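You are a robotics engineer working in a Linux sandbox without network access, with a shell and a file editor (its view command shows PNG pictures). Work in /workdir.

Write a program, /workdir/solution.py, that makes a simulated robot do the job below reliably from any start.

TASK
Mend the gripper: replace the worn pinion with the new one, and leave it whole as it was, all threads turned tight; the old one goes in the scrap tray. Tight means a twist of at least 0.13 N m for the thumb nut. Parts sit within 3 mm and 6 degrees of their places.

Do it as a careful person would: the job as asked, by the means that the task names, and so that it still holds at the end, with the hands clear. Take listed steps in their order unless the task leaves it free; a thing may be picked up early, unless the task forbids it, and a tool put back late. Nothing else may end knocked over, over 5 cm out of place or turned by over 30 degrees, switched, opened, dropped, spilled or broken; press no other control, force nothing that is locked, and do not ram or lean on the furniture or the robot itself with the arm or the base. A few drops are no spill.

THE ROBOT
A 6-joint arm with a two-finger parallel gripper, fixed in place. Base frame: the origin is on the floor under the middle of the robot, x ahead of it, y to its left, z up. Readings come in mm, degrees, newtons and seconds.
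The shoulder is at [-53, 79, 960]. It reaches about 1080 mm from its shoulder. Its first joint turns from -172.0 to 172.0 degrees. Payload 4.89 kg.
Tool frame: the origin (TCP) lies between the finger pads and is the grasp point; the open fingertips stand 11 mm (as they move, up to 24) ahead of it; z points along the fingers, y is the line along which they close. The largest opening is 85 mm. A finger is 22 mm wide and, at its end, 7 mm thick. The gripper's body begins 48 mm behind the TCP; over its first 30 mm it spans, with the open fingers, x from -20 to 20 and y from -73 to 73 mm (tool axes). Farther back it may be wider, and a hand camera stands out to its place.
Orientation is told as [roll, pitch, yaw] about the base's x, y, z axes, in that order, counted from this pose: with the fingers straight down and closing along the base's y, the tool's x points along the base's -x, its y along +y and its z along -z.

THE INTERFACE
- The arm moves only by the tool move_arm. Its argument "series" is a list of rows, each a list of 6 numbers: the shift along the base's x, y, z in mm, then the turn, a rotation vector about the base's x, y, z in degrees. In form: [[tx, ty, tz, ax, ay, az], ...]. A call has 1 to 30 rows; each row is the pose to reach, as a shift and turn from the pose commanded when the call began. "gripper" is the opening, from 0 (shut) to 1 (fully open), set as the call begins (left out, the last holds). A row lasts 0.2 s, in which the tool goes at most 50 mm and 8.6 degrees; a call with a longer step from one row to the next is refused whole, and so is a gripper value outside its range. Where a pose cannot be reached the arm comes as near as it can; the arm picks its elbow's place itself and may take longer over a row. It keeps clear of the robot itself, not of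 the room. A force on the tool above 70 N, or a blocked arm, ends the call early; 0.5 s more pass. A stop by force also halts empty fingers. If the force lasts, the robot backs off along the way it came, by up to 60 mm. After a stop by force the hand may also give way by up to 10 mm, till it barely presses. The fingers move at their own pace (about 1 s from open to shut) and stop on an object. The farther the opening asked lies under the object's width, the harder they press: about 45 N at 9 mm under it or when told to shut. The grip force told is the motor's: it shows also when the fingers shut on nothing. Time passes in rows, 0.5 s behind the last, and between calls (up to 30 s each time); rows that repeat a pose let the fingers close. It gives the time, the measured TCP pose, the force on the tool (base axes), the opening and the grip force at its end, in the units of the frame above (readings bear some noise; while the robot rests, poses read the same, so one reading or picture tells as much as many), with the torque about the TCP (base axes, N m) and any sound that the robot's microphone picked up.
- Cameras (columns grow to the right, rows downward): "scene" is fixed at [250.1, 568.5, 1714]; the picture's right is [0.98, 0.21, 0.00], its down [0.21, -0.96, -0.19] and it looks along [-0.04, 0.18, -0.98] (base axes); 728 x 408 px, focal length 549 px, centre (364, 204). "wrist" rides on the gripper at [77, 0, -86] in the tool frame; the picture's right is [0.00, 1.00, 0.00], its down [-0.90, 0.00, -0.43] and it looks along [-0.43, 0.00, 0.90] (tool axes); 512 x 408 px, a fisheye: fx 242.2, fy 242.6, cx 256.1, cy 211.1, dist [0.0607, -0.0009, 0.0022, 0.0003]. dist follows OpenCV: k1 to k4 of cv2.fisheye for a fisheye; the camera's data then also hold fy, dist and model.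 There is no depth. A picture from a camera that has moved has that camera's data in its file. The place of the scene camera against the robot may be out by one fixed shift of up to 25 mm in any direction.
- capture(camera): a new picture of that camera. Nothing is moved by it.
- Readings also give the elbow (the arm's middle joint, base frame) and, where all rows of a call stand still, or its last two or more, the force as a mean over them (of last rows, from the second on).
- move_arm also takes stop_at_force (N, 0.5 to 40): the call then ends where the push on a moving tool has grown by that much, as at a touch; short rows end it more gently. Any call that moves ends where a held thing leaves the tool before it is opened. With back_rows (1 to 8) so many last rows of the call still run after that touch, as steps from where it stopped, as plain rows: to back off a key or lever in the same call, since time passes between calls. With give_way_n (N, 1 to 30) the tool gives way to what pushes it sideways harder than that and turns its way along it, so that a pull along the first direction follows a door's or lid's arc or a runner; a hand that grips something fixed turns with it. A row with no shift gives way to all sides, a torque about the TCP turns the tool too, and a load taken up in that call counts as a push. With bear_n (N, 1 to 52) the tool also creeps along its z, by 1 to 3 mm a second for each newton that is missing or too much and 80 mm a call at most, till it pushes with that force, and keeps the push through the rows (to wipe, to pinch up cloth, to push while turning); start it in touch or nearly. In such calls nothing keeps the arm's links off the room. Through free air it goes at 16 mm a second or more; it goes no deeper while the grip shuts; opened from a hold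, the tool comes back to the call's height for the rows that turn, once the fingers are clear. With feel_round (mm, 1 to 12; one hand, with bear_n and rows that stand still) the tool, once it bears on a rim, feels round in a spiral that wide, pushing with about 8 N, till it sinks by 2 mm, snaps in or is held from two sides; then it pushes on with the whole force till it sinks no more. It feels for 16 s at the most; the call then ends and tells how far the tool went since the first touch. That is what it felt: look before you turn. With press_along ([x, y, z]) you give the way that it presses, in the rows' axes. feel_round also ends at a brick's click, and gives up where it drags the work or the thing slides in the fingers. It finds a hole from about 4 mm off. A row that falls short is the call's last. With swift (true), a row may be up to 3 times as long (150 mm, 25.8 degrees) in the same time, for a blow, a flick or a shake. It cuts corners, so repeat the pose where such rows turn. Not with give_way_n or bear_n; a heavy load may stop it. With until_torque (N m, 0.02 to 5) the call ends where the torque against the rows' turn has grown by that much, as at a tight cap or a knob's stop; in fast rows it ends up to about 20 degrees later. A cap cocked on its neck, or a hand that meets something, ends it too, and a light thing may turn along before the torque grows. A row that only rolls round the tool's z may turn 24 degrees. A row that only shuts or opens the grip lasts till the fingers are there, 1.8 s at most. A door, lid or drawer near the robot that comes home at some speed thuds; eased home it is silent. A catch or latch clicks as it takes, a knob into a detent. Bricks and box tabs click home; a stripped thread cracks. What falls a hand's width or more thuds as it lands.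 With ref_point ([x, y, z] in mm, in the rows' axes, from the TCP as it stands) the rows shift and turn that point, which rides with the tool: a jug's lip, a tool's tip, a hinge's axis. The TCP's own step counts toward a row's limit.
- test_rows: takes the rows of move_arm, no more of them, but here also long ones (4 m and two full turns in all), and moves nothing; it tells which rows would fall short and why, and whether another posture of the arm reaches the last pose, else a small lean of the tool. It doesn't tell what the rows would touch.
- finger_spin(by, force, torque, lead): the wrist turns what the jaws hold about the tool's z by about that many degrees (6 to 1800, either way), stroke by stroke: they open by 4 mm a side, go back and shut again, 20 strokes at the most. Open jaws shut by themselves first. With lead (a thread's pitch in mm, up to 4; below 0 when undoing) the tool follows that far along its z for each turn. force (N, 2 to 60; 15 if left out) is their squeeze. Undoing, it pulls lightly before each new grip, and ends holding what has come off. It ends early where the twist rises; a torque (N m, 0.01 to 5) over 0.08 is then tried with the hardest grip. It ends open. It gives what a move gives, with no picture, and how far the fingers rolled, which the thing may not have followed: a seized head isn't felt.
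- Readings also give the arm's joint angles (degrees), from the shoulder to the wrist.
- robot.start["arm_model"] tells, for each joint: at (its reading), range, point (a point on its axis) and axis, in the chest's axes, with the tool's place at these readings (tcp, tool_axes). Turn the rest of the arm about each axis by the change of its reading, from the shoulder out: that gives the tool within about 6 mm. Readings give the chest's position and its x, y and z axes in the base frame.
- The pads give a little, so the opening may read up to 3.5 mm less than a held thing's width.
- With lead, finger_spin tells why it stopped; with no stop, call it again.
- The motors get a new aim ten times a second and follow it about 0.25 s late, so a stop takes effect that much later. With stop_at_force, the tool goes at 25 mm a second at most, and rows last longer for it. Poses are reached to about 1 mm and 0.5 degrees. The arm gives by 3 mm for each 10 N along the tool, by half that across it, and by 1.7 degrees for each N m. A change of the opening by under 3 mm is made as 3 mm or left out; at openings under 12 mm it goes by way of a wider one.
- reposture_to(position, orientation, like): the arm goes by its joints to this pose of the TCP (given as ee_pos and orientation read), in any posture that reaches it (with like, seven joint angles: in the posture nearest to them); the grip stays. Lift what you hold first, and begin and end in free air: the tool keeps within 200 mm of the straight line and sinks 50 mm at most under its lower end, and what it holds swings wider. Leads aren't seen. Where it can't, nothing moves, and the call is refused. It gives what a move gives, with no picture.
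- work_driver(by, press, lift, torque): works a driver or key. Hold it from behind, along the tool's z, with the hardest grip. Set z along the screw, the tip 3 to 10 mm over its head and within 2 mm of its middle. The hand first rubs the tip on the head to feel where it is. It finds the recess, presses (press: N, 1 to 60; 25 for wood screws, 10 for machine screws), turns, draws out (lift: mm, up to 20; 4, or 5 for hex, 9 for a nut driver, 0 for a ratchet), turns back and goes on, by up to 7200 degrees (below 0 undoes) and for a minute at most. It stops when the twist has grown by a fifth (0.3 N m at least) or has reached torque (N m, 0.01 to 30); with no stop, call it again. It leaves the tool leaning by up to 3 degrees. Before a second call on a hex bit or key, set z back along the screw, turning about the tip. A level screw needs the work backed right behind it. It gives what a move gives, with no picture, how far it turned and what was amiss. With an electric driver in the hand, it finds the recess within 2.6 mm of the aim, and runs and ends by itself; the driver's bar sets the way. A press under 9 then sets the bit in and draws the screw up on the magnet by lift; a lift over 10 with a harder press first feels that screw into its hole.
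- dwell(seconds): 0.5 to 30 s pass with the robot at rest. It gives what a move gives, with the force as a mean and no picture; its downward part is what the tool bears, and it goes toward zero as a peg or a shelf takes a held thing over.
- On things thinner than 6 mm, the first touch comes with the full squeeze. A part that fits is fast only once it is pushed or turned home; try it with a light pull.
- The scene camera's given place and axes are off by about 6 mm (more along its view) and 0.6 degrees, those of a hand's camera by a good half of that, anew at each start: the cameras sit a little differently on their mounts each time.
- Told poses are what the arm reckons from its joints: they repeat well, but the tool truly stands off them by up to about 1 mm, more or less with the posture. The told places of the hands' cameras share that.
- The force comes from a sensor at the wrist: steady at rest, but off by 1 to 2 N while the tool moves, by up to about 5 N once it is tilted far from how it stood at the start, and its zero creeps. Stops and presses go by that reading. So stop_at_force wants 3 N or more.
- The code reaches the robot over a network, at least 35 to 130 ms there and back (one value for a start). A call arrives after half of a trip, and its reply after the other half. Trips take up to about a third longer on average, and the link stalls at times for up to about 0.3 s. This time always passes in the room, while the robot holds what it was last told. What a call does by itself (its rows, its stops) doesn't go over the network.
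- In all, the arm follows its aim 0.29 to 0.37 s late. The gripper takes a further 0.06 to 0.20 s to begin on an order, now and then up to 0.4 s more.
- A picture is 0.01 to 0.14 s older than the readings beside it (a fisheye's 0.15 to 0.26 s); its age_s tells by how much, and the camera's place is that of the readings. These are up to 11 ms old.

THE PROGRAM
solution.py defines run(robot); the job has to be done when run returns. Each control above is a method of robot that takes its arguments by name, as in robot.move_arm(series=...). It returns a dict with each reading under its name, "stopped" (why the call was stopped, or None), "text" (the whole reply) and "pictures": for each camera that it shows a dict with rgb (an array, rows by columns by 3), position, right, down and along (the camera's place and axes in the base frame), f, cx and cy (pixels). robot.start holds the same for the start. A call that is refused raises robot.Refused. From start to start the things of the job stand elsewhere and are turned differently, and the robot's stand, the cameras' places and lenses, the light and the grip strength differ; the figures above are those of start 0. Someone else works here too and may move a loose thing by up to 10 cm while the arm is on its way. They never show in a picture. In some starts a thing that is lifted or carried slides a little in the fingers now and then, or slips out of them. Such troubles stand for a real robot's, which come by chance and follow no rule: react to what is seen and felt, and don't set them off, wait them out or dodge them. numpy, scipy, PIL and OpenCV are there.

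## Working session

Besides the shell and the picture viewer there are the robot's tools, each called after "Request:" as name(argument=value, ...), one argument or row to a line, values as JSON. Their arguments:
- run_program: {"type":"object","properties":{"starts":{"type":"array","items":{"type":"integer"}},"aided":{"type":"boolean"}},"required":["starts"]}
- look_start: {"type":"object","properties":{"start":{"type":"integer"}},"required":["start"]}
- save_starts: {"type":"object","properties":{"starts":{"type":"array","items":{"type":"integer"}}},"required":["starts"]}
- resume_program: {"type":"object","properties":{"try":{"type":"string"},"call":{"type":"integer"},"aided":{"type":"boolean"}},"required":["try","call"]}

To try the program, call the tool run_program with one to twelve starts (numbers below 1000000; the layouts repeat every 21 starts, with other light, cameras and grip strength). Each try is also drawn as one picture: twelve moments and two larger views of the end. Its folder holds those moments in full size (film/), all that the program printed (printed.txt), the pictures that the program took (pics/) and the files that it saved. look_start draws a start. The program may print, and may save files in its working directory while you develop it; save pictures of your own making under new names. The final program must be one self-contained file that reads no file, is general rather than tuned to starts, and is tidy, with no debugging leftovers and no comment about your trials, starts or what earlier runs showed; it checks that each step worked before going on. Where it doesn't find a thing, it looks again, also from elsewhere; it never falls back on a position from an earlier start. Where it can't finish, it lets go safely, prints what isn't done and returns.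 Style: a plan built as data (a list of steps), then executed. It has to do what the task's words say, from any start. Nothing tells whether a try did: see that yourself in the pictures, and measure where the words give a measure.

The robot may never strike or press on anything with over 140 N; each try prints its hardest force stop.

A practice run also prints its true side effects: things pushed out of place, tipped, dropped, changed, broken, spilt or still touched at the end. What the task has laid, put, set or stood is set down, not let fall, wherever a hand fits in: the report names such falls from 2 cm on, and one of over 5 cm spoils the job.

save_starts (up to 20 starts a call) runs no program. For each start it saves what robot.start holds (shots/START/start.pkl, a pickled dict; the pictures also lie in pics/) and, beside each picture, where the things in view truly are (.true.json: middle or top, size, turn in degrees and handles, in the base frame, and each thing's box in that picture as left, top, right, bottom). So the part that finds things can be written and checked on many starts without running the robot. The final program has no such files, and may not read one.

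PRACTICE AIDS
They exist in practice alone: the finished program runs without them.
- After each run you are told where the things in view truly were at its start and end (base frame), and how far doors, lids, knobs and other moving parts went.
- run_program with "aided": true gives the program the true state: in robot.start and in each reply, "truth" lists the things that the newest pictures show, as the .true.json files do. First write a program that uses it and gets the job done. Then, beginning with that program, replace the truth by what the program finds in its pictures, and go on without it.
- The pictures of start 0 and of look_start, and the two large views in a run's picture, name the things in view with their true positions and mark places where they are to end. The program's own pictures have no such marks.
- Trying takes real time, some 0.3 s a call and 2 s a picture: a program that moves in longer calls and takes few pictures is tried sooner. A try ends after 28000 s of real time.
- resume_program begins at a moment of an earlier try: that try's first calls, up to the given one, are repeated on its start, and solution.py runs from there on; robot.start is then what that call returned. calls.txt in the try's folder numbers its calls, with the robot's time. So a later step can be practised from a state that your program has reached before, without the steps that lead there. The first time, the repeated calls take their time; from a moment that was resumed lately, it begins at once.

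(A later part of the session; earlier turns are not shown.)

View /workdir/tmp/v.png

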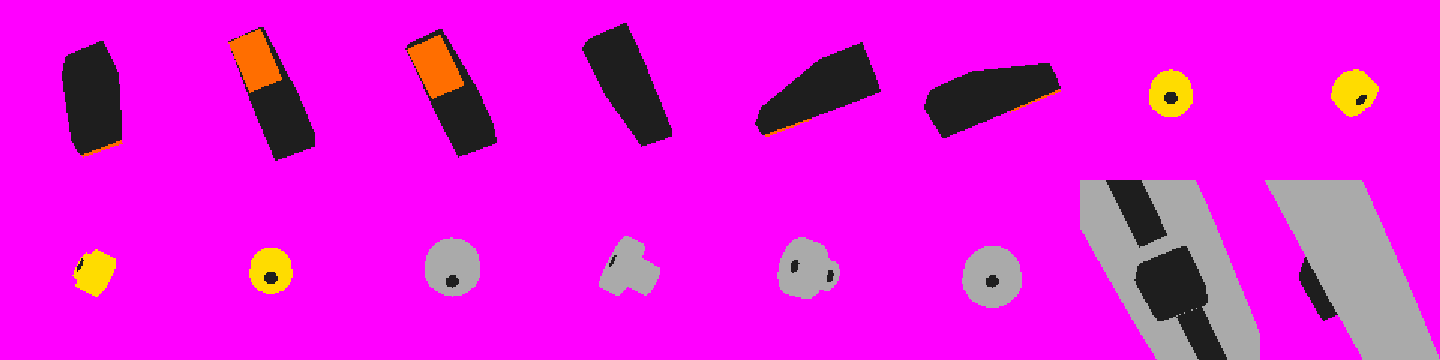

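```bash
cd /workdir; ls; wc -l src/*.py; cat mk.sh; cat src/a_geom.py src/b_models.py
```

```text
cam.py
dev.py
devwrap.py
e1.py
e10.py
e11.py
e2.py
e3.py
e4.py
e5.py
e6.py
e7.py
e8.py
e9.py
ed.py
lg.sh
lib0.py
mk.sh
mkres.py
pics
runs
shots
solution.py
src
src_v1
start0
t1.py
t2.py
t3.py
tmp
view.py
vp.py
  165 src/a_geom.py
  141 src/b_models.py
  269 src/c_view.py
  152 src/d_arm.py
  151 src/e_bench.py
  222 src/f_eyes.py
  139 src/g_hands.py
  219 src/h_job.py
 1458 total
#!/bin/bash
# mk.sh [final | extra.py]
cd /workdir
if [ "$1" = final ]; then cat src/*.py > solution.py; else cat src/*.py devwrap.py $1 > solution.py; fi
python3 -c "import ast;ast.parse(open('solution.py').read())" && wc -l solution.py
"""Mend the gripper on the bench: strip it, swap the worn pinion for the new one, rebuild it.

Lengths are in mm, angles in degrees and forces in N. A pose is a 4 x 4 matrix.
"""
from copy import copy
from functools import lru_cache
from typing import NamedTuple

import cv2
import numpy as np
from scipy import ndimage
from scipy.spatial import ConvexHull
from scipy.spatial.transform import Rotation


# ---------------------------------------------------------------- poses

def rot(vector):
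    return Rotation.from_rotvec(vector, degrees=True).as_matrix()


def rotvec(matrix):
    return Rotation.from_matrix(matrix[:3, :3]).as_rotvec(degrees=True)


def frame(x=0.0, y=0.0, z=0.0, rx=0.0, ry=0.0, rz=0.0):
    """A turn by rz about z, then a tilt by the rotation vector (rx, ry), then a shift."""
    pose = np.eye(4)
    pose[:3, :3] = rot([rx, ry, 0.0]) @ rot([0.0, 0.0, rz])
    pose[:3, 3] = x, y, z
    return pose


def unframe(pose):
    """The six numbers from which frame() makes this pose."""
    axis = np.cross([0.0, 0.0, 1.0], pose[:3, 2])
    sine = np.linalg.norm(axis)
    axis = axis / sine if sine > 1e-9 else np.array([1.0, 0.0, 0.0])
    tilt = axis * np.degrees(np.arctan2(sine, pose[2, 2]))
    flat = rot(-tilt) @ pose[:3, :3]
    return np.array([*pose[:3, 3], *tilt[:2], np.degrees(np.arctan2(flat[1, 0], flat[0, 0]))])


def inv(pose):
    return np.linalg.inv(pose)


def carry(pose, points):
    return np.asarray(points, float) @ pose[:3, :3].T + pose[:3, 3]


def wrap(angle, period=360.0):
    return (angle + period / 2) % period - period / 2


def tilt_of(pose):
    return np.degrees(np.arccos(np.clip(pose[2, 2], -1.0, 1.0)))


def apart(a, b):
    """Horizontal distance between two poses."""
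    return np.linalg.norm(a[:2, 3] - b[:2, 3])


def meeting(sights):
    """The point nearest to some lines, each given by an eye and a point that it seems to see."""
    normal, target = 0.002 * np.eye(3), 0.002 * np.mean([point for _, point in sights], axis=0)
    for eye, point in sights:
        way = (point - eye) / np.linalg.norm(point - eye)
        across = np.eye(3) - np.outer(way, way)
        normal, target = normal + across, target + across @ eye
    return np.linalg.solve(normal, target)


# ---------------------------------------------------------------- shapes

def disc(radius, count=20):
    angles = np.arange(count) * 2 * np.pi / count
    return radius / np.cos(np.pi / count) ** 0.5 * np.c_[np.cos(angles), np.sin(angles)]


def slab(length, width, radius=0.0, x=0.0):
    """A rectangle about (x, 0), with rounded corners if a radius is given."""
    steps = np.linspace(0, np.pi / 2, 4) if radius else np.zeros(1)
    signs = ((1, 1), (-1, 1), (-1, -1), (1, -1))
    return np.array([(x + sx * (length / 2 - radius) + radius * np.cos(a + k * np.pi / 2),
                      sy * (width / 2 - radius) + radius * np.sin(a + k * np.pi / 2))
                     for k, (sx, sy) in enumerate(signs) for a in steps])


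def level(outline, z):
    return np.c_[outline, np.full(len(outline), z)]


def prism(outline, low, high):
    return np.vstack([level(outline, low), level(outline, high)])


class Solid:
    """The convex hull of some corners; weight tells how much its edges count in a fit."""

    def __init__(self, corners, colour="dark", weight=1.0):
        self.corners, self.colour, self.weight = np.asarray(corners, float), colour, weight
        self.middle = self.corners.mean(0)
        hull = ConvexHull(self.corners)
        normals = hull.equations[:, :3]
        edges = []
        for face, (triangle, neighbours) in enumerate(zip(hull.simplices, hull.neighbors)):
            for k, other in enumerate(neighbours):
                start, end = self.corners[np.delete(triangle, k)]
                length = np.linalg.norm(end - start)
                if other > face and length > 0.5 and normals[face] @ normals[other] < 0.99999:
                    count = max(1, round(length / 2))
                    edges += [(start + (end - start) * (n + 0.5) / count, (end - start) / length,
                               normals[face], normals[other], self.middle) for n in range(count)]
        self.edges = np.array(edges)
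        planes = np.unique(hull.equations.round(5), axis=0)
        self.normals, self.offsets = planes[:, :3], -planes[:, 3]

    def span(self, points, ways, margin=0.0):
        """Where the lines points + t * ways enter and leave the solid, grown by a margin."""
        gaps = self.offsets + margin - points @ self.normals.T
        rates = ways @ self.normals.T
        rates = np.where(np.abs(rates) < 1e-9, 1e-9, rates)
        steps = gaps / rates
        return (np.where(rates < 0, steps, -np.inf).max(-1),
                np.where(rates > 0, steps, np.inf).min(-1))

    def hides(self, points, eye, margin):
        enter, leave = self.span(points, eye - points, margin)
        return np.maximum(enter, 0.0) < np.minimum(leave, 1.0)


class Shape:
    """Solids that make up one thing; those that sit on others are listed after them."""

    def __init__(self, *solids):
        self.solids = solids
        self.corners = np.vstack([s.corners for s in solids])
        self.middle = (self.corners.min(0) + self.corners.max(0)) / 2
        owners = [s for s in solids if s.weight for _ in s.edges]
        self.edges = np.vstack([s.edges for s in solids if s.weight])
        self.weights = np.array([s.weight for s in owners])
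        self.dark = np.array([s.colour == "dark" for s in owners])

    def at(self, pose, weight=1.0):
        return [Solid(carry(pose, s.corners), s.colour, s.weight * weight) for s in self.solids]

    def rest(self, pose):
        """The pose, shifted to touch the plane z = 0 with the shape's middle over the origin."""
        return frame(*-carry(pose, self.middle)[:2], -carry(pose, self.corners)[:, 2].min()) @ pose

    def hides(self, points, eye, margin):
        return np.any([s.hides(points, eye, margin) for s in self.solids], axis=0)

    def outline(self, eye):
        """Indices of the edge samples that show as edges from this eye."""
        points = self.edges[:, 0]
        sight = eye - points
        sight /= np.linalg.norm(sight, axis=1, keepdims=True)
        first, second = np.einsum("ij,ikj->ki", sight, self.edges[:, 2:4])
        sharp = np.einsum("ij,ij->i", self.edges[:, 2], self.edges[:, 3]) < 0.6
        rim = first * second < 0
        shown = np.flatnonzero(rim | sharp & (np.minimum(first, second) > 0.2) & ~self.dark)
        return shown[~self.hides(points[shown] + 0.5 * sight[shown], eye, -0.01)]


# ---------------------------------------------------------------- the parts
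# Each has its origin in the middle of its underside. The stand's origin is the gearbox floor.

STAND_HEIGHT = 75.0
COVER_TOP = 28.0
KNOB_TOP = 41.0
STUD_X = 78.0
POST_X = 40.0
TOOTH_PITCH = 360 / 14
TOOTH_HEIGHT = 10.0
TRAY_FLOOR = 4.0


def mark(outline, z, weight=1.0):
    return Solid(prism(outline, z, z + 0.05), "dark", weight)


def bore(length, weight):
    return [mark(disc(3.05, 12), z, weight) for z in (-0.05, length)]


def pinion_shape(colour):
    return Shape(Solid(prism(disc(14.5), 0, TOOTH_HEIGHT), colour, 0),
                 Solid(prism(disc(8), TOOTH_HEIGHT, 23), colour), *bore(23, 3))


NUT = Shape(Solid(prism(disc(7, 16), 0, 4), "brass"), Solid(prism(disc(10.9), 4, 15), "brass"),
            *bore(15, 2))
NEW_PINION = pinion_shape("grey")
WORN_PINION = pinion_shape("brown")
FINGER = Shape(Solid([*prism(slab(20, 21.7), 0, 25), *level(slab(7.5, 18, x=6.25), 66)]),
               Solid(prism(slab(2, 17, x=11), 38.3, 65.2), "orange"))
COVER = Shape(Solid(prism(slab(184, 56, 7.5), 0, COVER_TOP), "grey"),
              *[mark(slab(38, 13.6, x=x), COVER_TOP) for x in (-POST_X, POST_X)],
              *[mark(disc(3.5, 12) + (x, 0), COVER_TOP) for x in (-STUD_X, STUD_X)],
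              Solid(prism(slab(25.7, 25.7, 2.5), COVER_TOP, KNOB_TOP - 0.3)))
STAND = Shape(Solid(prism(slab(120, 100), -STAND_HEIGHT, -69), "blue"),
              Solid(prism(disc(28, 12), -69, -22)),
              Solid(prism(slab(184, 56), -22, 0)))
GEARBOX = Shape(*STAND.solids, Solid(prism(slab(184, 56), 0, 0.1), "grey"),
                Solid(prism(slab(130, 50), 0, 11), "grey"),
                *[Solid(prism(slab(20, 30, x=x), 11, 24), "grey") for x in (-POST_X, POST_X)],
                *[Solid(prism(slab(12, 12, x=x), 24, 40), "grey") for x in (-POST_X, POST_X)],
                *[Solid(prism(slab(6, 6, x=x), 0, 37), "grey") for x in (-STUD_X, STUD_X)])
WHOLE = Shape(*STAND.at(frame(), 0), *COVER.solids,
              *NUT.at(frame(-STUD_X, 0, COVER_TOP)), *NUT.at(frame(STUD_X, 0, COVER_TOP)),
              *FINGER.at(frame(-POST_X, 0, COVER_TOP), 0.3),
              *FINGER.at(frame(POST_X, 0, COVER_TOP, rz=180), 0.3))
TRAY = Shape(Solid(prism(slab(120, 100, 6), 0, TRAY_FLOOR), "red", 0),
             *[Solid(prism(slab(4, 100, x=x), 0, 25), "red") for x in (-58, 58)],
             *[Solid(prism(slab(120, 4) + (0, y), 0, 25), "red") for y in (-48, 48)])


def tip_reach(opening):
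    """How far the fingertips stand ahead of the TCP."""
    return np.sqrt(57.15 ** 2 - (opening / 2 - 5) ** 2) - 33.0


@lru_cache(maxsize=None)
def hand_shape(opening, with_camera=True):
    """The gripper in the hand's frame: origin at the TCP, z up its fingers, y across its jaws."""
    tip, gap = -tip_reach(opening), opening / 2

    def link(half_width, side, *outline):
        return Solid([(x, side * y, z) for x in (-half_width, half_width) for y, z in outline])

    solids = [piece for side in (-1, 1) for piece in (
        link(11, side, (gap, tip), (gap + 7, tip), (gap + 13, tip + 38), (gap, tip + 38)),
        link(14, side, (gap + 1, tip + 38), (gap + 16, tip + 37), (gap + 33, tip + 52),
             (gap + 33, tip + 64), (gap + 1, tip + 58)),
        link(20, side, (gap + 1, tip + 48), (gap + 15, tip + 48), (73, 65), (73, 90), (5, 90)))]
    solids.append(Solid(prism(disc(39, 12), 64, 110)))
    if with_camera:
        solids.append(Solid(prism(slab(60, 50, x=-80), 70, 110)))
    return Shape(*solids)


@lru_cache(maxsize=None)
def cloud(shape):
    """Points all over a shape, for telling how near it comes to other things."""
    points = []
    for solid in shape.solids:
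        axes = [np.arange(low + 1, high, 7.0)
                for low, high in zip(solid.corners.min(0), solid.corners.max(0))]
        grid = np.stack(np.meshgrid(*axes), -1).reshape(-1, 3)
        depth = (solid.offsets - grid @ solid.normals.T).min(1, initial=np.inf)
        points += [solid.corners, solid.edges[::3, 0], grid[(depth > 0) & (depth < 7)]]
    return np.vstack(points)


class Kind(NamedTuple):
    shape: Shape
    cues: tuple          # (colour, width) of the blobs that give it away
    period: float        # the turn after which it is the same again
    likeness: float = 0.48   # the least score in a picture with which it counts as found
    width: float = 0     # between the jaws, when it stands
    grasp: float = 0     # height of the TCP over its underside
    turns: tuple = ()    # the hand's possible turns against it, the best first
    entry: float = 0     # height over its seat at which it is free of its mount
    tilts: tuple = ()    # the tilts (rx, ry) at which it can lie
    waist: float = 0     # where along its axis it is gripped when it lies
    girth: float = 0     # its width there
    rights: float = 0    # the tilt from which it safely settles upright


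PINION = dict(period=TOOTH_PITCH, width=15.5, grasp=36, turns=tuple(np.arange(14) * TOOTH_PITCH),
              entry=24, tilts=((0, 90), (0, 117), (0, 180)), waist=7, girth=27, rights=24)
KINDS = {
    "finger": Kind(FINGER, (("dark", 24),), 360, width=22, grasp=29, turns=(180, 0), entry=12,
                   tilts=((0, -107), (0, -90), (0, 87), (92, 0), (-92, 0)), waist=14, girth=21, rights=10),
    "nut": Kind(NUT, (("brass", 22),), 1, width=21, grasp=26, turns=tuple(range(0, 360, 15)), entry=9,
                tilts=((0, 45), (0, 90), (0, 180)), waist=9, girth=21, rights=16),
    "cover": Kind(COVER, (("grey", 56), ("dark", 26)), 180, width=26, grasp=53, turns=(0, 180), entry=40,
                  tilts=((90, 0),), waist=38, girth=26, rights=24),
    "worn pinion": Kind(WORN_PINION, (("brown", 28),), likeness=0.37, **PINION),
    "new pinion": Kind(NEW_PINION, (("grey", 30),), **PINION),
    "tray": Kind(TRAY, (("red", 100),), 180),
}
SEATS = {
    "left finger": frame(-POST_X, 0, COVER_TOP),
    "right finger": frame(POST_X, 0, COVER_TOP, rz=180),
    "left nut": frame(-STUD_X, 0, COVER_TOP),
    "right nut": frame(STUD_X, 0, COVER_TOP),
    "cover": frame(),
    "worn pinion": frame(),
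    "new pinion": frame(),
    "tray": frame(),
}


@lru_cache(maxsize=None)
def stances(kind, fallen):
    """The poses in which a part may rest at the origin: for each tilt, a list of its yaws."""
    groups = []
    for tilt in ((0, 0), *kind.tilts) if fallen else ((0, 0),):
        period = kind.period if tilt[1] in (0, 180) and tilt[0] == 0 else 360
        yaws = np.arange(0, period, 12 if kind.period > 90 else 30)
        groups.append([kind.shape.rest(frame(rz=yaw) @ frame(0, 0, 0, *tilt)) for yaw in yaws])
    return groups
```

```bash
cd /workdir; cat src/c_view.py
```

```text
# ---------------------------------------------------------------- pictures

COLOURS = ("other", "wood", "dark", "grey", "brass", "brown", "orange", "red", "blue")
# How well a pixel's label (column; the last is "hidden") speaks for a colour (row).
EVIDENCE = np.c_[np.eye(len(COLOURS)), np.full(len(COLOURS), 0.25)].astype(np.float32)
EVIDENCE[COLOURS.index("brown"), [COLOURS.index("other"), COLOURS.index("dark")]] = 0.6


def name_colours(rgb):
    """Each pixel's index in COLOURS, judged against the bench's wood to cancel the lighting."""
    logs = np.log(cv2.GaussianBlur(rgb, (0, 0), 0.7) + 6)
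    tones = np.dstack([logs.mean(2), logs[..., 0] - logs[..., 1], logs[..., 1] - logs[..., 2]])
    lit = tones[tones[..., 0] > 3.8]
    counts, reds, yellows = np.histogram2d(lit[:, 1], lit[:, 2], (30, 40), ((0, 0.6), (0.15, 0.95)))
    counts = ndimage.gaussian_filter(counts, 1.5)
    peaks = np.argwhere((counts == ndimage.maximum_filter(counts, 5)) & (counts >= counts.max() / 8))
    i, j = peaks[peaks[:, 1].argmax()]
    wood = lit[(np.abs(lit[:, 1] - reds[i]) < 0.08) & (np.abs(lit[:, 2] - yellows[j]) < 0.1)]
    light, red, yellow = np.moveaxis(tones - (np.median(wood, 0) if len(wood) else 0), 2, 0)
    rules = (("orange", (red > 0.4) & (yellow > 0.12)), ("red", red > 0.4),
             ("blue", (red < -0.33) & (yellow < -0.55) & (light > -1.9)),
             ("brass", (red > -0.05) & (yellow > 0.42)),
             ("brown", (red > 0.1) & (yellow > 0.08) & (light < -0.4)),
             ("grey", (red + yellow < -0.25) & (red > -0.33) & (light > -0.9)),
             ("dark", (light < -1.15) | (red + yellow < -0.25) & (light <= -0.9)),
             ("wood", (np.abs(red) < 0.12) & (np.abs(yellow) < 0.2)))
    return np.select([test for _, test in rules], [COLOURS.index(name) for name, _ in rules])


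class View:
    """A picture with its lens, the pose of its camera and, for the wrist's, that of the hand."""

    def __init__(self, picture, hand=None, opening=0.0):
        self.rgb = np.asarray(picture["rgb"], np.float32)
        self.colours = name_colours(self.rgb)
        self.size = np.array(self.rgb.shape[1::-1])
        self.focal = np.array([picture["f"], picture.get("fy", picture["f"])])
        self.centre = np.array([picture["cx"], picture["cy"]])
        self.bend = picture["dist"] if picture.get("model") == "fisheye" else None
        u, _, vt = np.linalg.svd(np.array([picture[k] for k in ("right", "down", "along")]).T)
        self.camera = frame(*picture["position"])
        self.camera[:3, :3] = u @ vt
        self.hand = hand
        self.blockers = [] if hand is None else [(hand_shape(round(opening), False), hand)]

    def from_hand(self):
        """The same picture, with the hand's frame in place of the base's."""
        view = copy(self)
        view.camera, view.hand = inv(self.hand) @ self.camera, frame()
        view.blockers = [(self.blockers[0][0], frame())]
        return view

    def stretch(self, angle):
        return np.polyval([*self.bend[::-1], 1.0], angle ** 2)

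    def pixels(self, points, camera=None):
        local = carry(inv(self.camera if camera is None else camera), points)
        flat, depth = local[..., :2], local[..., 2:]
        if self.bend is None:
            return self.centre + self.focal * flat / np.maximum(depth, 1.0)
        radius = np.linalg.norm(flat, axis=-1, keepdims=True) + 1e-9
        angle = np.minimum(np.arctan2(radius, depth), 1.6)
        return self.centre + self.focal * flat / radius * angle * self.stretch(angle)

    def rays(self, pixels):
        flat = (np.asarray(pixels, float) - self.centre) / self.focal
        radius = np.linalg.norm(flat, axis=-1, keepdims=True) + 1e-9
        angle = np.arctan(radius)
        if self.bend is not None:
            for _ in range(8):
                angle = radius / self.stretch(angle)
        local = np.concatenate([flat / radius * np.sin(angle), np.cos(angle)], -1)
        return local @ self.camera[:3, :3].T

    def on_level(self, pixels, z):
        rays, eye = self.rays(pixels), self.camera[:3, 3]
        return eye + rays * (z - eye[2]) / np.minimum(rays[..., 2:], -1e-3)

    def inside(self, pixels, margin=0.0):
        within = np.all((pixels >= margin) & (pixels <= self.size - 1 - margin), axis=-1)
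        if self.bend is not None:
            within &= np.linalg.norm(pixels - self.centre, axis=-1) < 1.1 * self.focal[0] - margin
        return within

    def paint(self, shape, pose, corner=(0, 0), size=None):
        """The shape's colours as this camera would see them, within a window."""
        width, height = self.size if size is None else size
        canvas = np.zeros((height, width), np.uint8)
        eye = carry(inv(pose), self.camera[:3, 3])
        middles = np.array([s.middle for s in shape.solids])
        hidden = np.array([s.hides(middles, eye, -0.01) for s in shape.solids])
        np.fill_diagonal(hidden, False)
        for k in np.argsort(-hidden.sum(0), kind="stable"):
            solid = shape.solids[k]
            points = np.vstack([solid.corners, solid.edges[::8, 0]])
            pixels = np.round((self.pixels(carry(pose, points)) - corner) * 8)
            cv2.fillConvexPoly(canvas, cv2.convexHull(pixels.astype(np.int32)),
                               COLOURS.index(solid.colour), shift=3)
        return canvas

    def clear(self, others=()):
        """The pixels that show neither the hand nor the given (shape, pose) pairs."""
        taken = ~self.inside(np.stack(np.meshgrid(*map(np.arange, self.size)), -1))
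        for shape, pose in (*self.blockers, *others):
            taken |= self.paint(shape, pose) > 0
        return ~ndimage.binary_dilation(taken, iterations=2)

    def labels(self, others=()):
        """The pixels' colours: wood where the given things account for them, -1 behind the hand."""
        labels = self.colours.copy()
        for shape, pose in others:
            canvas = self.paint(shape, pose)
            for index in {COLOURS.index(solid.colour) for solid in shape.solids}:
                near = cv2.dilate((canvas == index).astype(np.uint8), np.ones((5, 5))) > 0
                labels[near & (self.colours == index)] = COLOURS.index("wood")
        return np.where(self.clear(), labels, -1)

    def likeness(self, shape, pose, labels, slack):
        """Slides the shape's picture by up to slack pixels; gives the best score and its pose."""
        pixels = self.pixels(carry(pose, shape.corners))
        rim = max(2, int(0.12 * np.ptp(pixels, axis=0).min()))
        corner = np.floor(pixels.min(0)).astype(int) - 2 * rim
        size = np.ceil(pixels.max(0)).astype(int) + 2 * rim - corner
        if size.max() > 600 or not self.inside(pixels.mean(0)):
            return 0.0, pose
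        canvas = self.paint(shape, pose, corner, size)
        ring = ndimage.binary_dilation(canvas > 0, iterations=rim) & (canvas == 0)
        columns, rows = (np.arange(c - slack, c + s + slack) for c, s in zip(corner, size))
        window = np.ix_(rows.clip(0, self.size[1] - 1), columns.clip(0, self.size[0] - 1))
        areas = np.bincount(canvas.ravel())[1:]
        shares = areas ** 0.7 / max((areas ** 0.7).sum(), 1)
        scores = np.zeros((2 * slack + 1,) * 2)
        for index in np.flatnonzero(areas) + 1:
            share = shares[index - 1]
            stencil = share * ((canvas == index) / areas[index - 1] - ring / ring.sum())
            scores += cv2.matchTemplate(EVIDENCE[index][labels[window]], stencil.astype(np.float32),
                                        cv2.TM_CCORR)
        shift = np.array(np.unravel_index(scores.argmax(), scores.shape))[::-1] - slack
        middle = carry(pose, shape.middle)
        moved = self.on_level(self.pixels(middle) + shift, middle[2])
        return scores.max(), frame(*(moved - middle)) @ pose

    def blobs(self, colour, width, labels):
        """Pixels at the middles of blobs of this colour and about this width, the plainest first."""
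        field = (labels == COLOURS.index(colour)).astype(np.float32)
        blur = max(1.5, 0.3 * width)
        field = cv2.GaussianBlur(field, (0, 0), blur) - cv2.GaussianBlur(field, (0, 0), 2.5 * blur)
        peaks = np.argwhere((field == ndimage.maximum_filter(field, int(4 * blur))) & (field > 0.04))
        return peaks[np.argsort(-field[tuple(peaks.T)]), ::-1]

    def search(self, shape, cues, stances, wanted, others=()):
        """Looks for the shape at blobs of the cues' (colour, width) where wanted(point) holds.

        stances are its possible poses at x = y = 0. Returns (score, pose) pairs, the best first.
        """
        labels = self.labels(others)
        middles = [carry(stance, shape.middle) for stance in stances]
        height = middles[0][2]
        scale = self.focal[0] / (self.camera[2, 3] - height)
        slack = int(0.5 * np.ptp(shape.corners, axis=0).max() * scale) + 2
        found = []
        for colour, width in cues:
            peaks = self.blobs(colour, width * scale, labels)
            for peak in [p for p in peaks if wanted(self.on_level(p, height))][:5]:
                tries = [self.likeness(shape, frame(*self.on_level(peak, middle[2]) - middle) @ stance,
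                                       labels, slack) for stance, middle in zip(stances, middles)]
                tries.sort(key=lambda pair: -pair[0])
                found.append(max((self.likeness(shape, pose, labels, 4) for _, pose in tries[:4]),
                                 key=lambda pair: pair[0]))
        return sorted((pair for pair in found if wanted(pair[1][:3, 3])), key=lambda pair: -pair[0])

    def find_edges(self, shape, pose, camera, blockers, reach):
        """Pairs each visible edge sample with the nearest strong edge of the picture."""
        eye = camera[:3, 3]
        shown = shape.outline(carry(inv(pose), eye))
        points = carry(pose, shape.edges[shown, 0])
        pixels = self.pixels(points, camera)
        runs = self.pixels(points + 0.1 * shape.edges[shown, 1] @ pose[:3, :3].T, camera) - pixels
        scale = np.linalg.norm(runs, axis=1) + 1e-9
        keep = self.inside(pixels, reach + 2)
        for other, place in (*self.blockers, *blockers):
            keep &= ~other.hides(carry(inv(place), points), carry(inv(place), eye), 1.0)
        if not keep.any():
            return np.zeros((0, 3)), np.zeros((0, 2)), np.zeros((0, 2)), np.zeros(0)
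        shown, pixels, scale = shown[keep], pixels[keep], scale[keep]
        runs = runs[keep] / scale[:, None]
        normals = runs[:, ::-1] * [1, -1]
        outward = pixels - self.pixels(carry(pose, shape.edges[shown, 4]), camera)
        normals[np.einsum("ij,ij->i", normals, outward) < 0] *= -1
        offsets = np.arange(-reach - 1, reach + 1.01, 0.5)
        line = pixels[:, None] + offsets[:, None] * normals[:, None]
        profile = sum(cv2.remap(self.rgb, (line + k * runs[:, None]).astype(np.float32), None,
                                cv2.INTER_CUBIC) for k in (-0.7, 0.0, 0.7)) / 3
        change = profile[:, 2:] - profile[:, :-2]
        slope = np.linalg.norm(change, axis=2) * ~(shape.dark[shown, None] & (change.sum(2) < 0))
        left, mid, right = slope[:, :-2], slope[:, 1:-1], slope[:, 2:]
        offsets = offsets[2:-2]
        merit = np.sqrt(mid) * (mid >= left) * (mid > right) * np.exp(-(offsets / reach) ** 2)
        best = np.arange(len(merit)), merit.argmax(1)
        left, mid, right = left[best], mid[best], right[best]
        shift = offsets[best[1]] + 0.25 * (right - left) / np.maximum(2 * mid - left - right, 1e-3)
        weights = (shape.weights[shown] * (merit[best] > 0) * mid ** 2 / (mid ** 2 + 15 ** 2)
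                   * np.minimum(scale * 10, 1.0))
        shift = np.where(weights > 0, shift, 0.0)
        return shape.edges[shown, 0], pixels + shift[:, None] * normals, normals, weights


def fit_edges(arrange, spreads, reaches=(5, 3, 2, 2)):
    """Finds the numbers for which the models' edges fall on the pictures' edges.

    arrange(numbers) lists (view, camera, shape, pose, blockers); spreads tells how far each number
    is expected from zero. Returns the numbers and the share of the edges that agree.
    """
    spreads = np.asarray(spreads, float)
    free = np.flatnonzero(spreads)
    numbers = np.zeros(len(spreads))

    def misses(values, pairs):
        return np.concatenate([
            np.einsum("ij,ij->i", view.pixels(carry(pose, points), camera) - found, normals)
            for (view, camera, _, pose, _), (points, found, normals, _)
            in zip(arrange(values), pairs)])

    for reach in reaches:
        pairs = [view.find_edges(shape, pose, camera, blockers, reach)
                 for view, camera, shape, pose, blockers in arrange(numbers)]
        weights = np.concatenate([pair[3] for pair in pairs])
        miss = misses(numbers, pairs)
        slopes = np.array([(misses(numbers + 0.01 * np.eye(len(numbers))[k], pairs) - miss) / 0.01
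                           for k in free]).T
        step = np.zeros(len(free))
        for _ in range(6):
            trust = weights / (1 + ((miss + slopes @ step) / (0.25 * reach)) ** 2)
            prior = spreads[free] ** -2.0
            step = -np.linalg.solve(slopes.T * trust @ slopes + np.diag(prior),
                                    slopes.T * trust @ miss + prior * numbers[free])
        numbers[free] += step
    agree = (np.abs(miss + slopes @ step) < 0.8) & (weights > 0.05)
    return numbers, agree.sum() / max(len(agree), 20)


def fit_pose(views, shape, pose, spreads, others=(), reaches=(5, 3, 2, 2)):
    """Refines a pose: shifts along the base's axes and turns about the shape's middle."""
    middle = frame(*carry(pose, shape.middle))

    def moved(numbers):
        return middle @ frame(*numbers) @ inv(middle) @ pose

    numbers, agreement = fit_edges(
        lambda x: [(view, view.camera, shape, moved(x), others) for view in views], spreads, reaches)
    return moved(numbers), agreement


def tooth_phase(view, pose):
    """The turn that brings a pinion model's teeth onto those in the picture, and how plain they are."""
    angles = np.radians(np.arange(0, 360, 2.0))
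    rings = np.array([np.c_[r * np.cos(angles), r * np.sin(angles), np.full(len(angles), TOOTH_HEIGHT - 1)]
                      for r in (12.5, 13.5, 14.5)])
    points, eye = carry(pose, rings), view.camera[:3, 3]
    shown = ~NEW_PINION.solids[1].hides(rings, carry(inv(pose), eye), 0.5)
    for other, place in view.blockers:
        shown &= ~other.hides(carry(inv(place), points), carry(inv(place), eye), 1.0)
    blue = cv2.remap(view.rgb[..., 2], view.pixels(points).astype(np.float32), None, cv2.INTER_CUBIC)
    smooth = ndimage.gaussian_filter1d(np.array([blue * shown, shown], float), 8, mode="wrap")
    ripple = (blue - smooth[0] / np.maximum(smooth[1], 1e-3)) * shown
    wave = (ripple * np.exp(14j * (angles - np.pi / 2))).sum()
    return np.degrees(np.angle(wave)) / 14, abs(wave) / max(np.abs(ripple).sum(), 1e-3)
```

```bash
cd /workdir; cat src/d_arm.py src/e_bench.py
```

```text
# ---------------------------------------------------------------- the arm
# An aim is the six numbers of frame() for the hand; its last, the yaw, may pass a half turn.

class Setback(Exception):
    """Something went wrong that another attempt may put right."""


class Slipped(Setback):
    """The held part has left the jaws."""


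def raised(aim, height):
    return np.add(aim, (0, 0, height, 0, 0, 0))


def between(start, end, step=40.0, turn=7.5, roll=20.0):
    """Aims from just after start to end, spaced so that each is one row."""
    change = np.subtract(end, start)
    tilt = np.linalg.norm(change[3:5])
    turning = np.hypot(tilt, change[5]) / turn
    if tilt < 1e-6 and np.abs(change[:3]).max() < 2 and np.abs(start[3:5]).max() < 0.5:
        turning = abs(change[5]) / roll
    count = int(max(1, np.ceil(np.linalg.norm(change[:3]) / step - 1e-6), np.ceil(turning - 1e-6)))
    return [start + change * (k + 1) / count for k in range(count)]


class Arm:
    """Motion in absolute aims, on top of the robot's relative rows."""

    STRETCH = 812.0
    ROLL = 168.0

    def __init__(self, robot):
        self.robot, self.reply = robot, robot.start
        chest = np.array(robot.start["chest axes"]).T
        self.shoulder = robot.start["chest position"] + chest @ robot.start["arm_model"]["point"][0]
        self.aim = self.where()
        self.opening = 85.0
        self.held_width = None

    def posture(self, aim):
        """How far the arm is stretched, how its last joint is rolled and how its first is swung."""
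        pose = frame(*aim)
        wrist = carry(pose, (0, 0, 242)) - self.shoulder
        swing = np.arctan2(wrist[1], wrist[0]) - np.arcsin(134 / max(np.hypot(*wrist[:2]), 134))
        across = np.array([-np.sin(swing), np.cos(swing), 0.0])
        link = np.cross(across, pose[:3, 2])
        link /= np.linalg.norm(link)
        x, y, _ = rot([*aim[3:5], 0.0]).T @ link
        swing = np.degrees(swing)
        roll = swing + wrap(np.degrees(np.arctan2(y, x)) - swing) - aim[5]
        return np.linalg.norm(wrist - 100 * link - 134 * across), roll, swing

    def aim_for(self, pose):
        """The aim for a pose of the hand, with the yaw that keeps the last joint in its range."""
        aim = unframe(pose)
        roll = self.posture(aim)[1]
        aim[5] += roll - wrap(roll)
        return aim

    def reaches(self, aim):
        stretch, roll, _ = self.posture(aim)
        return stretch <= self.STRETCH and abs(roll) <= self.ROLL

    def leaned(self, aim):
        """The aim with the fingers leaned outwards just enough for the arm to get there."""
        aim = np.array(aim, float)
        swing = np.radians(self.posture(aim)[2])
        for _ in range(80):
            if self.posture(aim)[0] <= self.STRETCH:
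                break
            aim[3:5] += 0.5 * np.sin(swing), -0.5 * np.cos(swing)
        return aim

    def pose(self):
        pose = frame(*self.reply["ee_pos"])
        pose[:3, :3] = Rotation.from_euler("xyz", self.reply["orientation"], degrees=True).as_matrix()
        return pose

    def where(self):
        return self.aim_for(self.pose())

    def heard(self, sound):
        return sound in str(self.reply.get("heard", ""))

    def follow(self, aims, opening=None, **options):
        """Runs through the aims, one a row. Tells whether it got to the last."""
        if opening is not None:
            self.opening, options["gripper"] = opening, opening / 85
            self.held_width = None
        for first in range(0, len(aims), 30):
            start, batch = frame(*self.aim), aims[first:first + 30]
            rows = [[*(aim[:3] - self.aim[:3]), *rotvec(frame(*aim) @ inv(start))] for aim in batch]
            self.reply = self.robot.move_arm(series=np.array(rows).tolist(), **options)
            options.pop("gripper", None)
            done = not self.reply["stopped"] and "out of reach" not in self.reply["text"]
            self.aim = np.array(batch[-1]) if done else self.where()
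            if self.held_width and ("left the tool" in str(self.reply["stopped"])
                                    or self.reply["grip_width"] < self.held_width - 5):
                self.held_width = None
                raise Slipped("it slipped out of the jaws")
            if not done:
                return False
        return True

    def go(self, *stops, opening=None, step=40.0):
        """Moves through free air, leaning where the arm's reach asks for it."""
        aims = [self.aim]
        for start, stop in zip((self.aim, *stops), stops):
            for aim in between(start, stop, step):
                aims += between(aims[-1], self.leaned(aim), 1.2 * step, 8.3)
        if not self.follow(aims[1:], opening):
            raise Setback("the arm was stopped on its way")

    def settle(self, aim, opening=None):
        """Goes to an aim in free air and takes out a miss that is more than the arm's scatter."""
        aim = self.leaned(aim)
        for _ in range(3):
            self.go(aim, opening=opening)
            miss, opening = self.where() - aim, None
            far = np.abs(miss) > (0.9, 0.9, 0.9, 0.38, 0.38, 0.6)
            self.aim = aim + miss * np.where(far, 0.85, (0.3, 0.3, 0.3, 0, 0, 0))
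            if not far.any():
                break

    def feel(self, aim, force, gently=6.0):
        """Moves towards an aim, slowly over its last stretch. Tells whether it touched something."""
        way = aim - self.aim
        near = aim - way * min(1.0, gently / max(np.linalg.norm(way[:3]), 1e-6))
        aims = between(self.aim, near, 4.8) + between(near, aim, 1.2)
        return not self.follow(aims, stop_at_force=force)

    def set_jaws(self, opening):
        self.follow([self.aim], opening)
        return self.reply["grip_width"]

    def grip(self, width):
        """Shuts the jaws on something that should be about this wide."""
        found = self.set_jaws(0)
        if abs(found - width) > 4:
            raise Setback(f"the jaws shut to {found:.0f} mm, not to about {width:.0f} mm")
        self.held_width = found

    def twist(self):
        """The torque on the hand about the vertical, averaged over a few readings."""
        readings = [self.reply["moment"][2]]
        for _ in range(3):
            self.reply = self.robot.dwell(seconds=0.5)
            readings.append(self.reply["moment"][2])
        return np.mean(readings)


# ---------------------------------------------------------------- the bench

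class Part:
    """One thing and what is known of it. Its state is mounted, held, loose or lost."""

    def __init__(self, name):
        self.name = name
        self.kind = KINDS[name.removeprefix("left ").removeprefix("right ")]
        self.shape = self.kind.shape
        self.opening = self.kind.width + 13
        self.state = "lost"
        self.pose = self.seat = self.grip = self.spot = None
        self.fell = False


class Bench:
    """Where the gripper's stand and the parts are, and a map of the rest of the bench."""

    CELL = 2.0
    CELLS = 600

    def __init__(self):
        self.parts = {name: Part(name) for name in SEATS}
        self.stand = None
        self.bare = np.zeros((self.CELLS, self.CELLS), bool)
        self.board = ~self.bare
        self.clutter = np.zeros(self.bare.shape, np.float32)

    @property
    def top(self):
        return self.stand[2, 3] - STAND_HEIGHT

    def set_stand(self, pose):
        self.stand = pose
        for name, part in self.parts.items():
            part.seat = pose @ SEATS[name]
            if name not in ("new pinion", "tray"):
                part.state, part.pose = "mounted", part.seat

    def things(self, skip=None):
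        """(shape, pose) of the stand and of every part that is known to stand somewhere."""
        return [(GEARBOX, self.stand)] + [
            (part.shape, part.pose) for part in self.parts.values()
            if part is not skip and part.state in ("mounted", "loose")]

    def cells(self, points):
        """The map's columns and rows under these points."""
        flat = carry(inv(self.stand), points)[..., :2] / self.CELL + self.CELLS / 2
        return np.round(flat).astype(np.int32).clip(0, self.CELLS - 1)

    def under(self, chart, points):
        cells = self.cells(points)
        return chart[cells[..., 1], cells[..., 0]]

    def chart(self, views):
        """Maps the bare wood and, with a generous height, whatever else isn't a known thing."""
        steps = (np.arange(self.CELLS) - self.CELLS / 2) * self.CELL
        x, y = np.meshgrid(steps, steps)
        points = carry(self.stand, np.dstack([x, y, np.full(x.shape, -STAND_HEIGHT)]))
        wood, foreign = np.zeros((2, *x.shape), bool)
        for view in views:
            pixels = view.pixels(points)
            columns, rows = np.moveaxis(np.round(pixels).astype(int).clip(0, view.size - 1), -1, 0)
            seen = view.inside(pixels) & view.clear(self.things())[rows, columns]
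            colours = np.array(COLOURS)[view.colours[rows, columns]]
            wood |= seen & (colours == "wood")
            foreign |= seen & (colours != "wood") & (colours != "brown")
        patches, _ = ndimage.label(ndimage.binary_opening(wood, iterations=2))
        wood = patches == np.bincount(patches[patches > 0]).argmax()
        for shape, pose in self.things()[1:]:
            wood |= self.footprint(shape.corners, pose, 20) & ~foreign
        board = np.zeros(x.shape, np.uint8)
        cv2.fillConvexPoly(board, cv2.convexHull(np.argwhere(wood)[:, ::-1].astype(np.int32)), 1)
        foreign = ndimage.binary_opening(foreign & ~wood & ((board > 0) | (y > 0)), iterations=7)
        depth = ndimage.distance_transform_edt(foreign) * self.CELL
        self.bare, self.board = wood, board > 0
        self.clutter = (foreign * np.minimum(90 + 2 * depth, 300)).astype(np.float32)

    def footprint(self, corners, pose, margin=0):
        patch = np.zeros(self.bare.shape, np.uint8)
        outline = cv2.convexHull(self.cells(carry(pose, corners)))
        cv2.fillConvexPoly(patch, outline, 1)
        cv2.polylines(patch, [outline], True, 1, max(1, int(2 * margin / self.CELL)))
        return patch > 0

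    def heights(self, skip=None):
        """How high things stand over the bench in each cell."""
        heights = self.clutter.copy()
        for shape, pose in self.things(skip):
            for solid in shape.solids:
                patch = self.footprint(solid.corners, pose)
                heights[patch] = np.maximum(heights[patch], carry(pose, solid.corners)[:, 2].max() - self.top)
        return heights

    def floor_at(self, point):
        """The height of what a small thing at this point would lie on: bench, tray or base plate."""
        tray = self.parts["tray"]
        if tray.state == "loose" and np.all(np.abs(carry(inv(tray.pose), point)[:2]) < (56, 46)):
            return self.top + TRAY_FLOOR
        if np.all(np.abs(carry(inv(self.stand), point)[:2]) < (60, 50)):
            return self.top + 6
        return self.top

    def parking(self, part, origin):
        """Free places for a part, from the best on: near the origin, with room all round."""
        heights = self.heights(part)
        for other in self.parts.values():
            if other is not part and other.state == "mounted" and other.spot is not None:
                heights[self.footprint(other.shape.corners, other.spot)] = 41
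        rooms = [ndimage.distance_transform_edt(free) * self.CELL
                 for free in (self.bare, heights == 0, heights < 50)]
        wishes = (65, 65 if part.kind is KINDS["finger"] else 40, 70)
        outline = cloud(part.shape)[::7]
        yaw = unframe(inv(self.stand) @ origin)[5]
        places = []
        for turn in (0, 90, -90):
            turned = carry(self.stand @ frame(z=-STAND_HEIGHT, rz=yaw + turn), outline)
            for x in range(-400, 401, 20):
                for y in range(-220, 101, 15):
                    shift = self.stand[:3, :3] @ (x, y, 0)
                    gaps = [self.under(room, turned + shift).min() for room in rooms]
                    if min(gaps) > 15:
                        cost = (np.linalg.norm((self.stand[:3, 3] + shift - origin[:3, 3])[:2])
                                + 6 * np.maximum(np.subtract(wishes, gaps), 0).sum() + abs(turn))
                        places.append((cost, (x, y, -STAND_HEIGHT, 0, 0, yaw + turn)))
        return [self.stand @ frame(*place) for _, place in sorted(places)[:400]]


class Terrain:
    """Tells how near points come to the things that stand higher than a ground level."""

    GROWTHS = (0, 4, 8, 14, 22)

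    def __init__(self, bench, skip=None, ground=None):
        self.bench = bench
        heights = bench.heights(skip) + bench.top
        if ground is not None:
            heights[heights < ground + 2] = 0
        self.grown = [cv2.dilate(heights.astype(np.float32), cv2.getStructuringElement(
            cv2.MORPH_ELLIPSE, (int(2 * growth / bench.CELL) + 1,) * 2)) for growth in self.GROWTHS]

    def clearance(self, points):
        columns, rows = self.bench.cells(points).T
        return min(self.GROWTHS[-1], *(
            max(inner, (points[:, 2] - grown[rows, columns]).min())
            for inner, grown in zip((-100, *self.GROWTHS), self.grown)))

    def headroom(self, points):
        return (points[..., 2] - self.bench.under(self.grown[3], points)).min()
```

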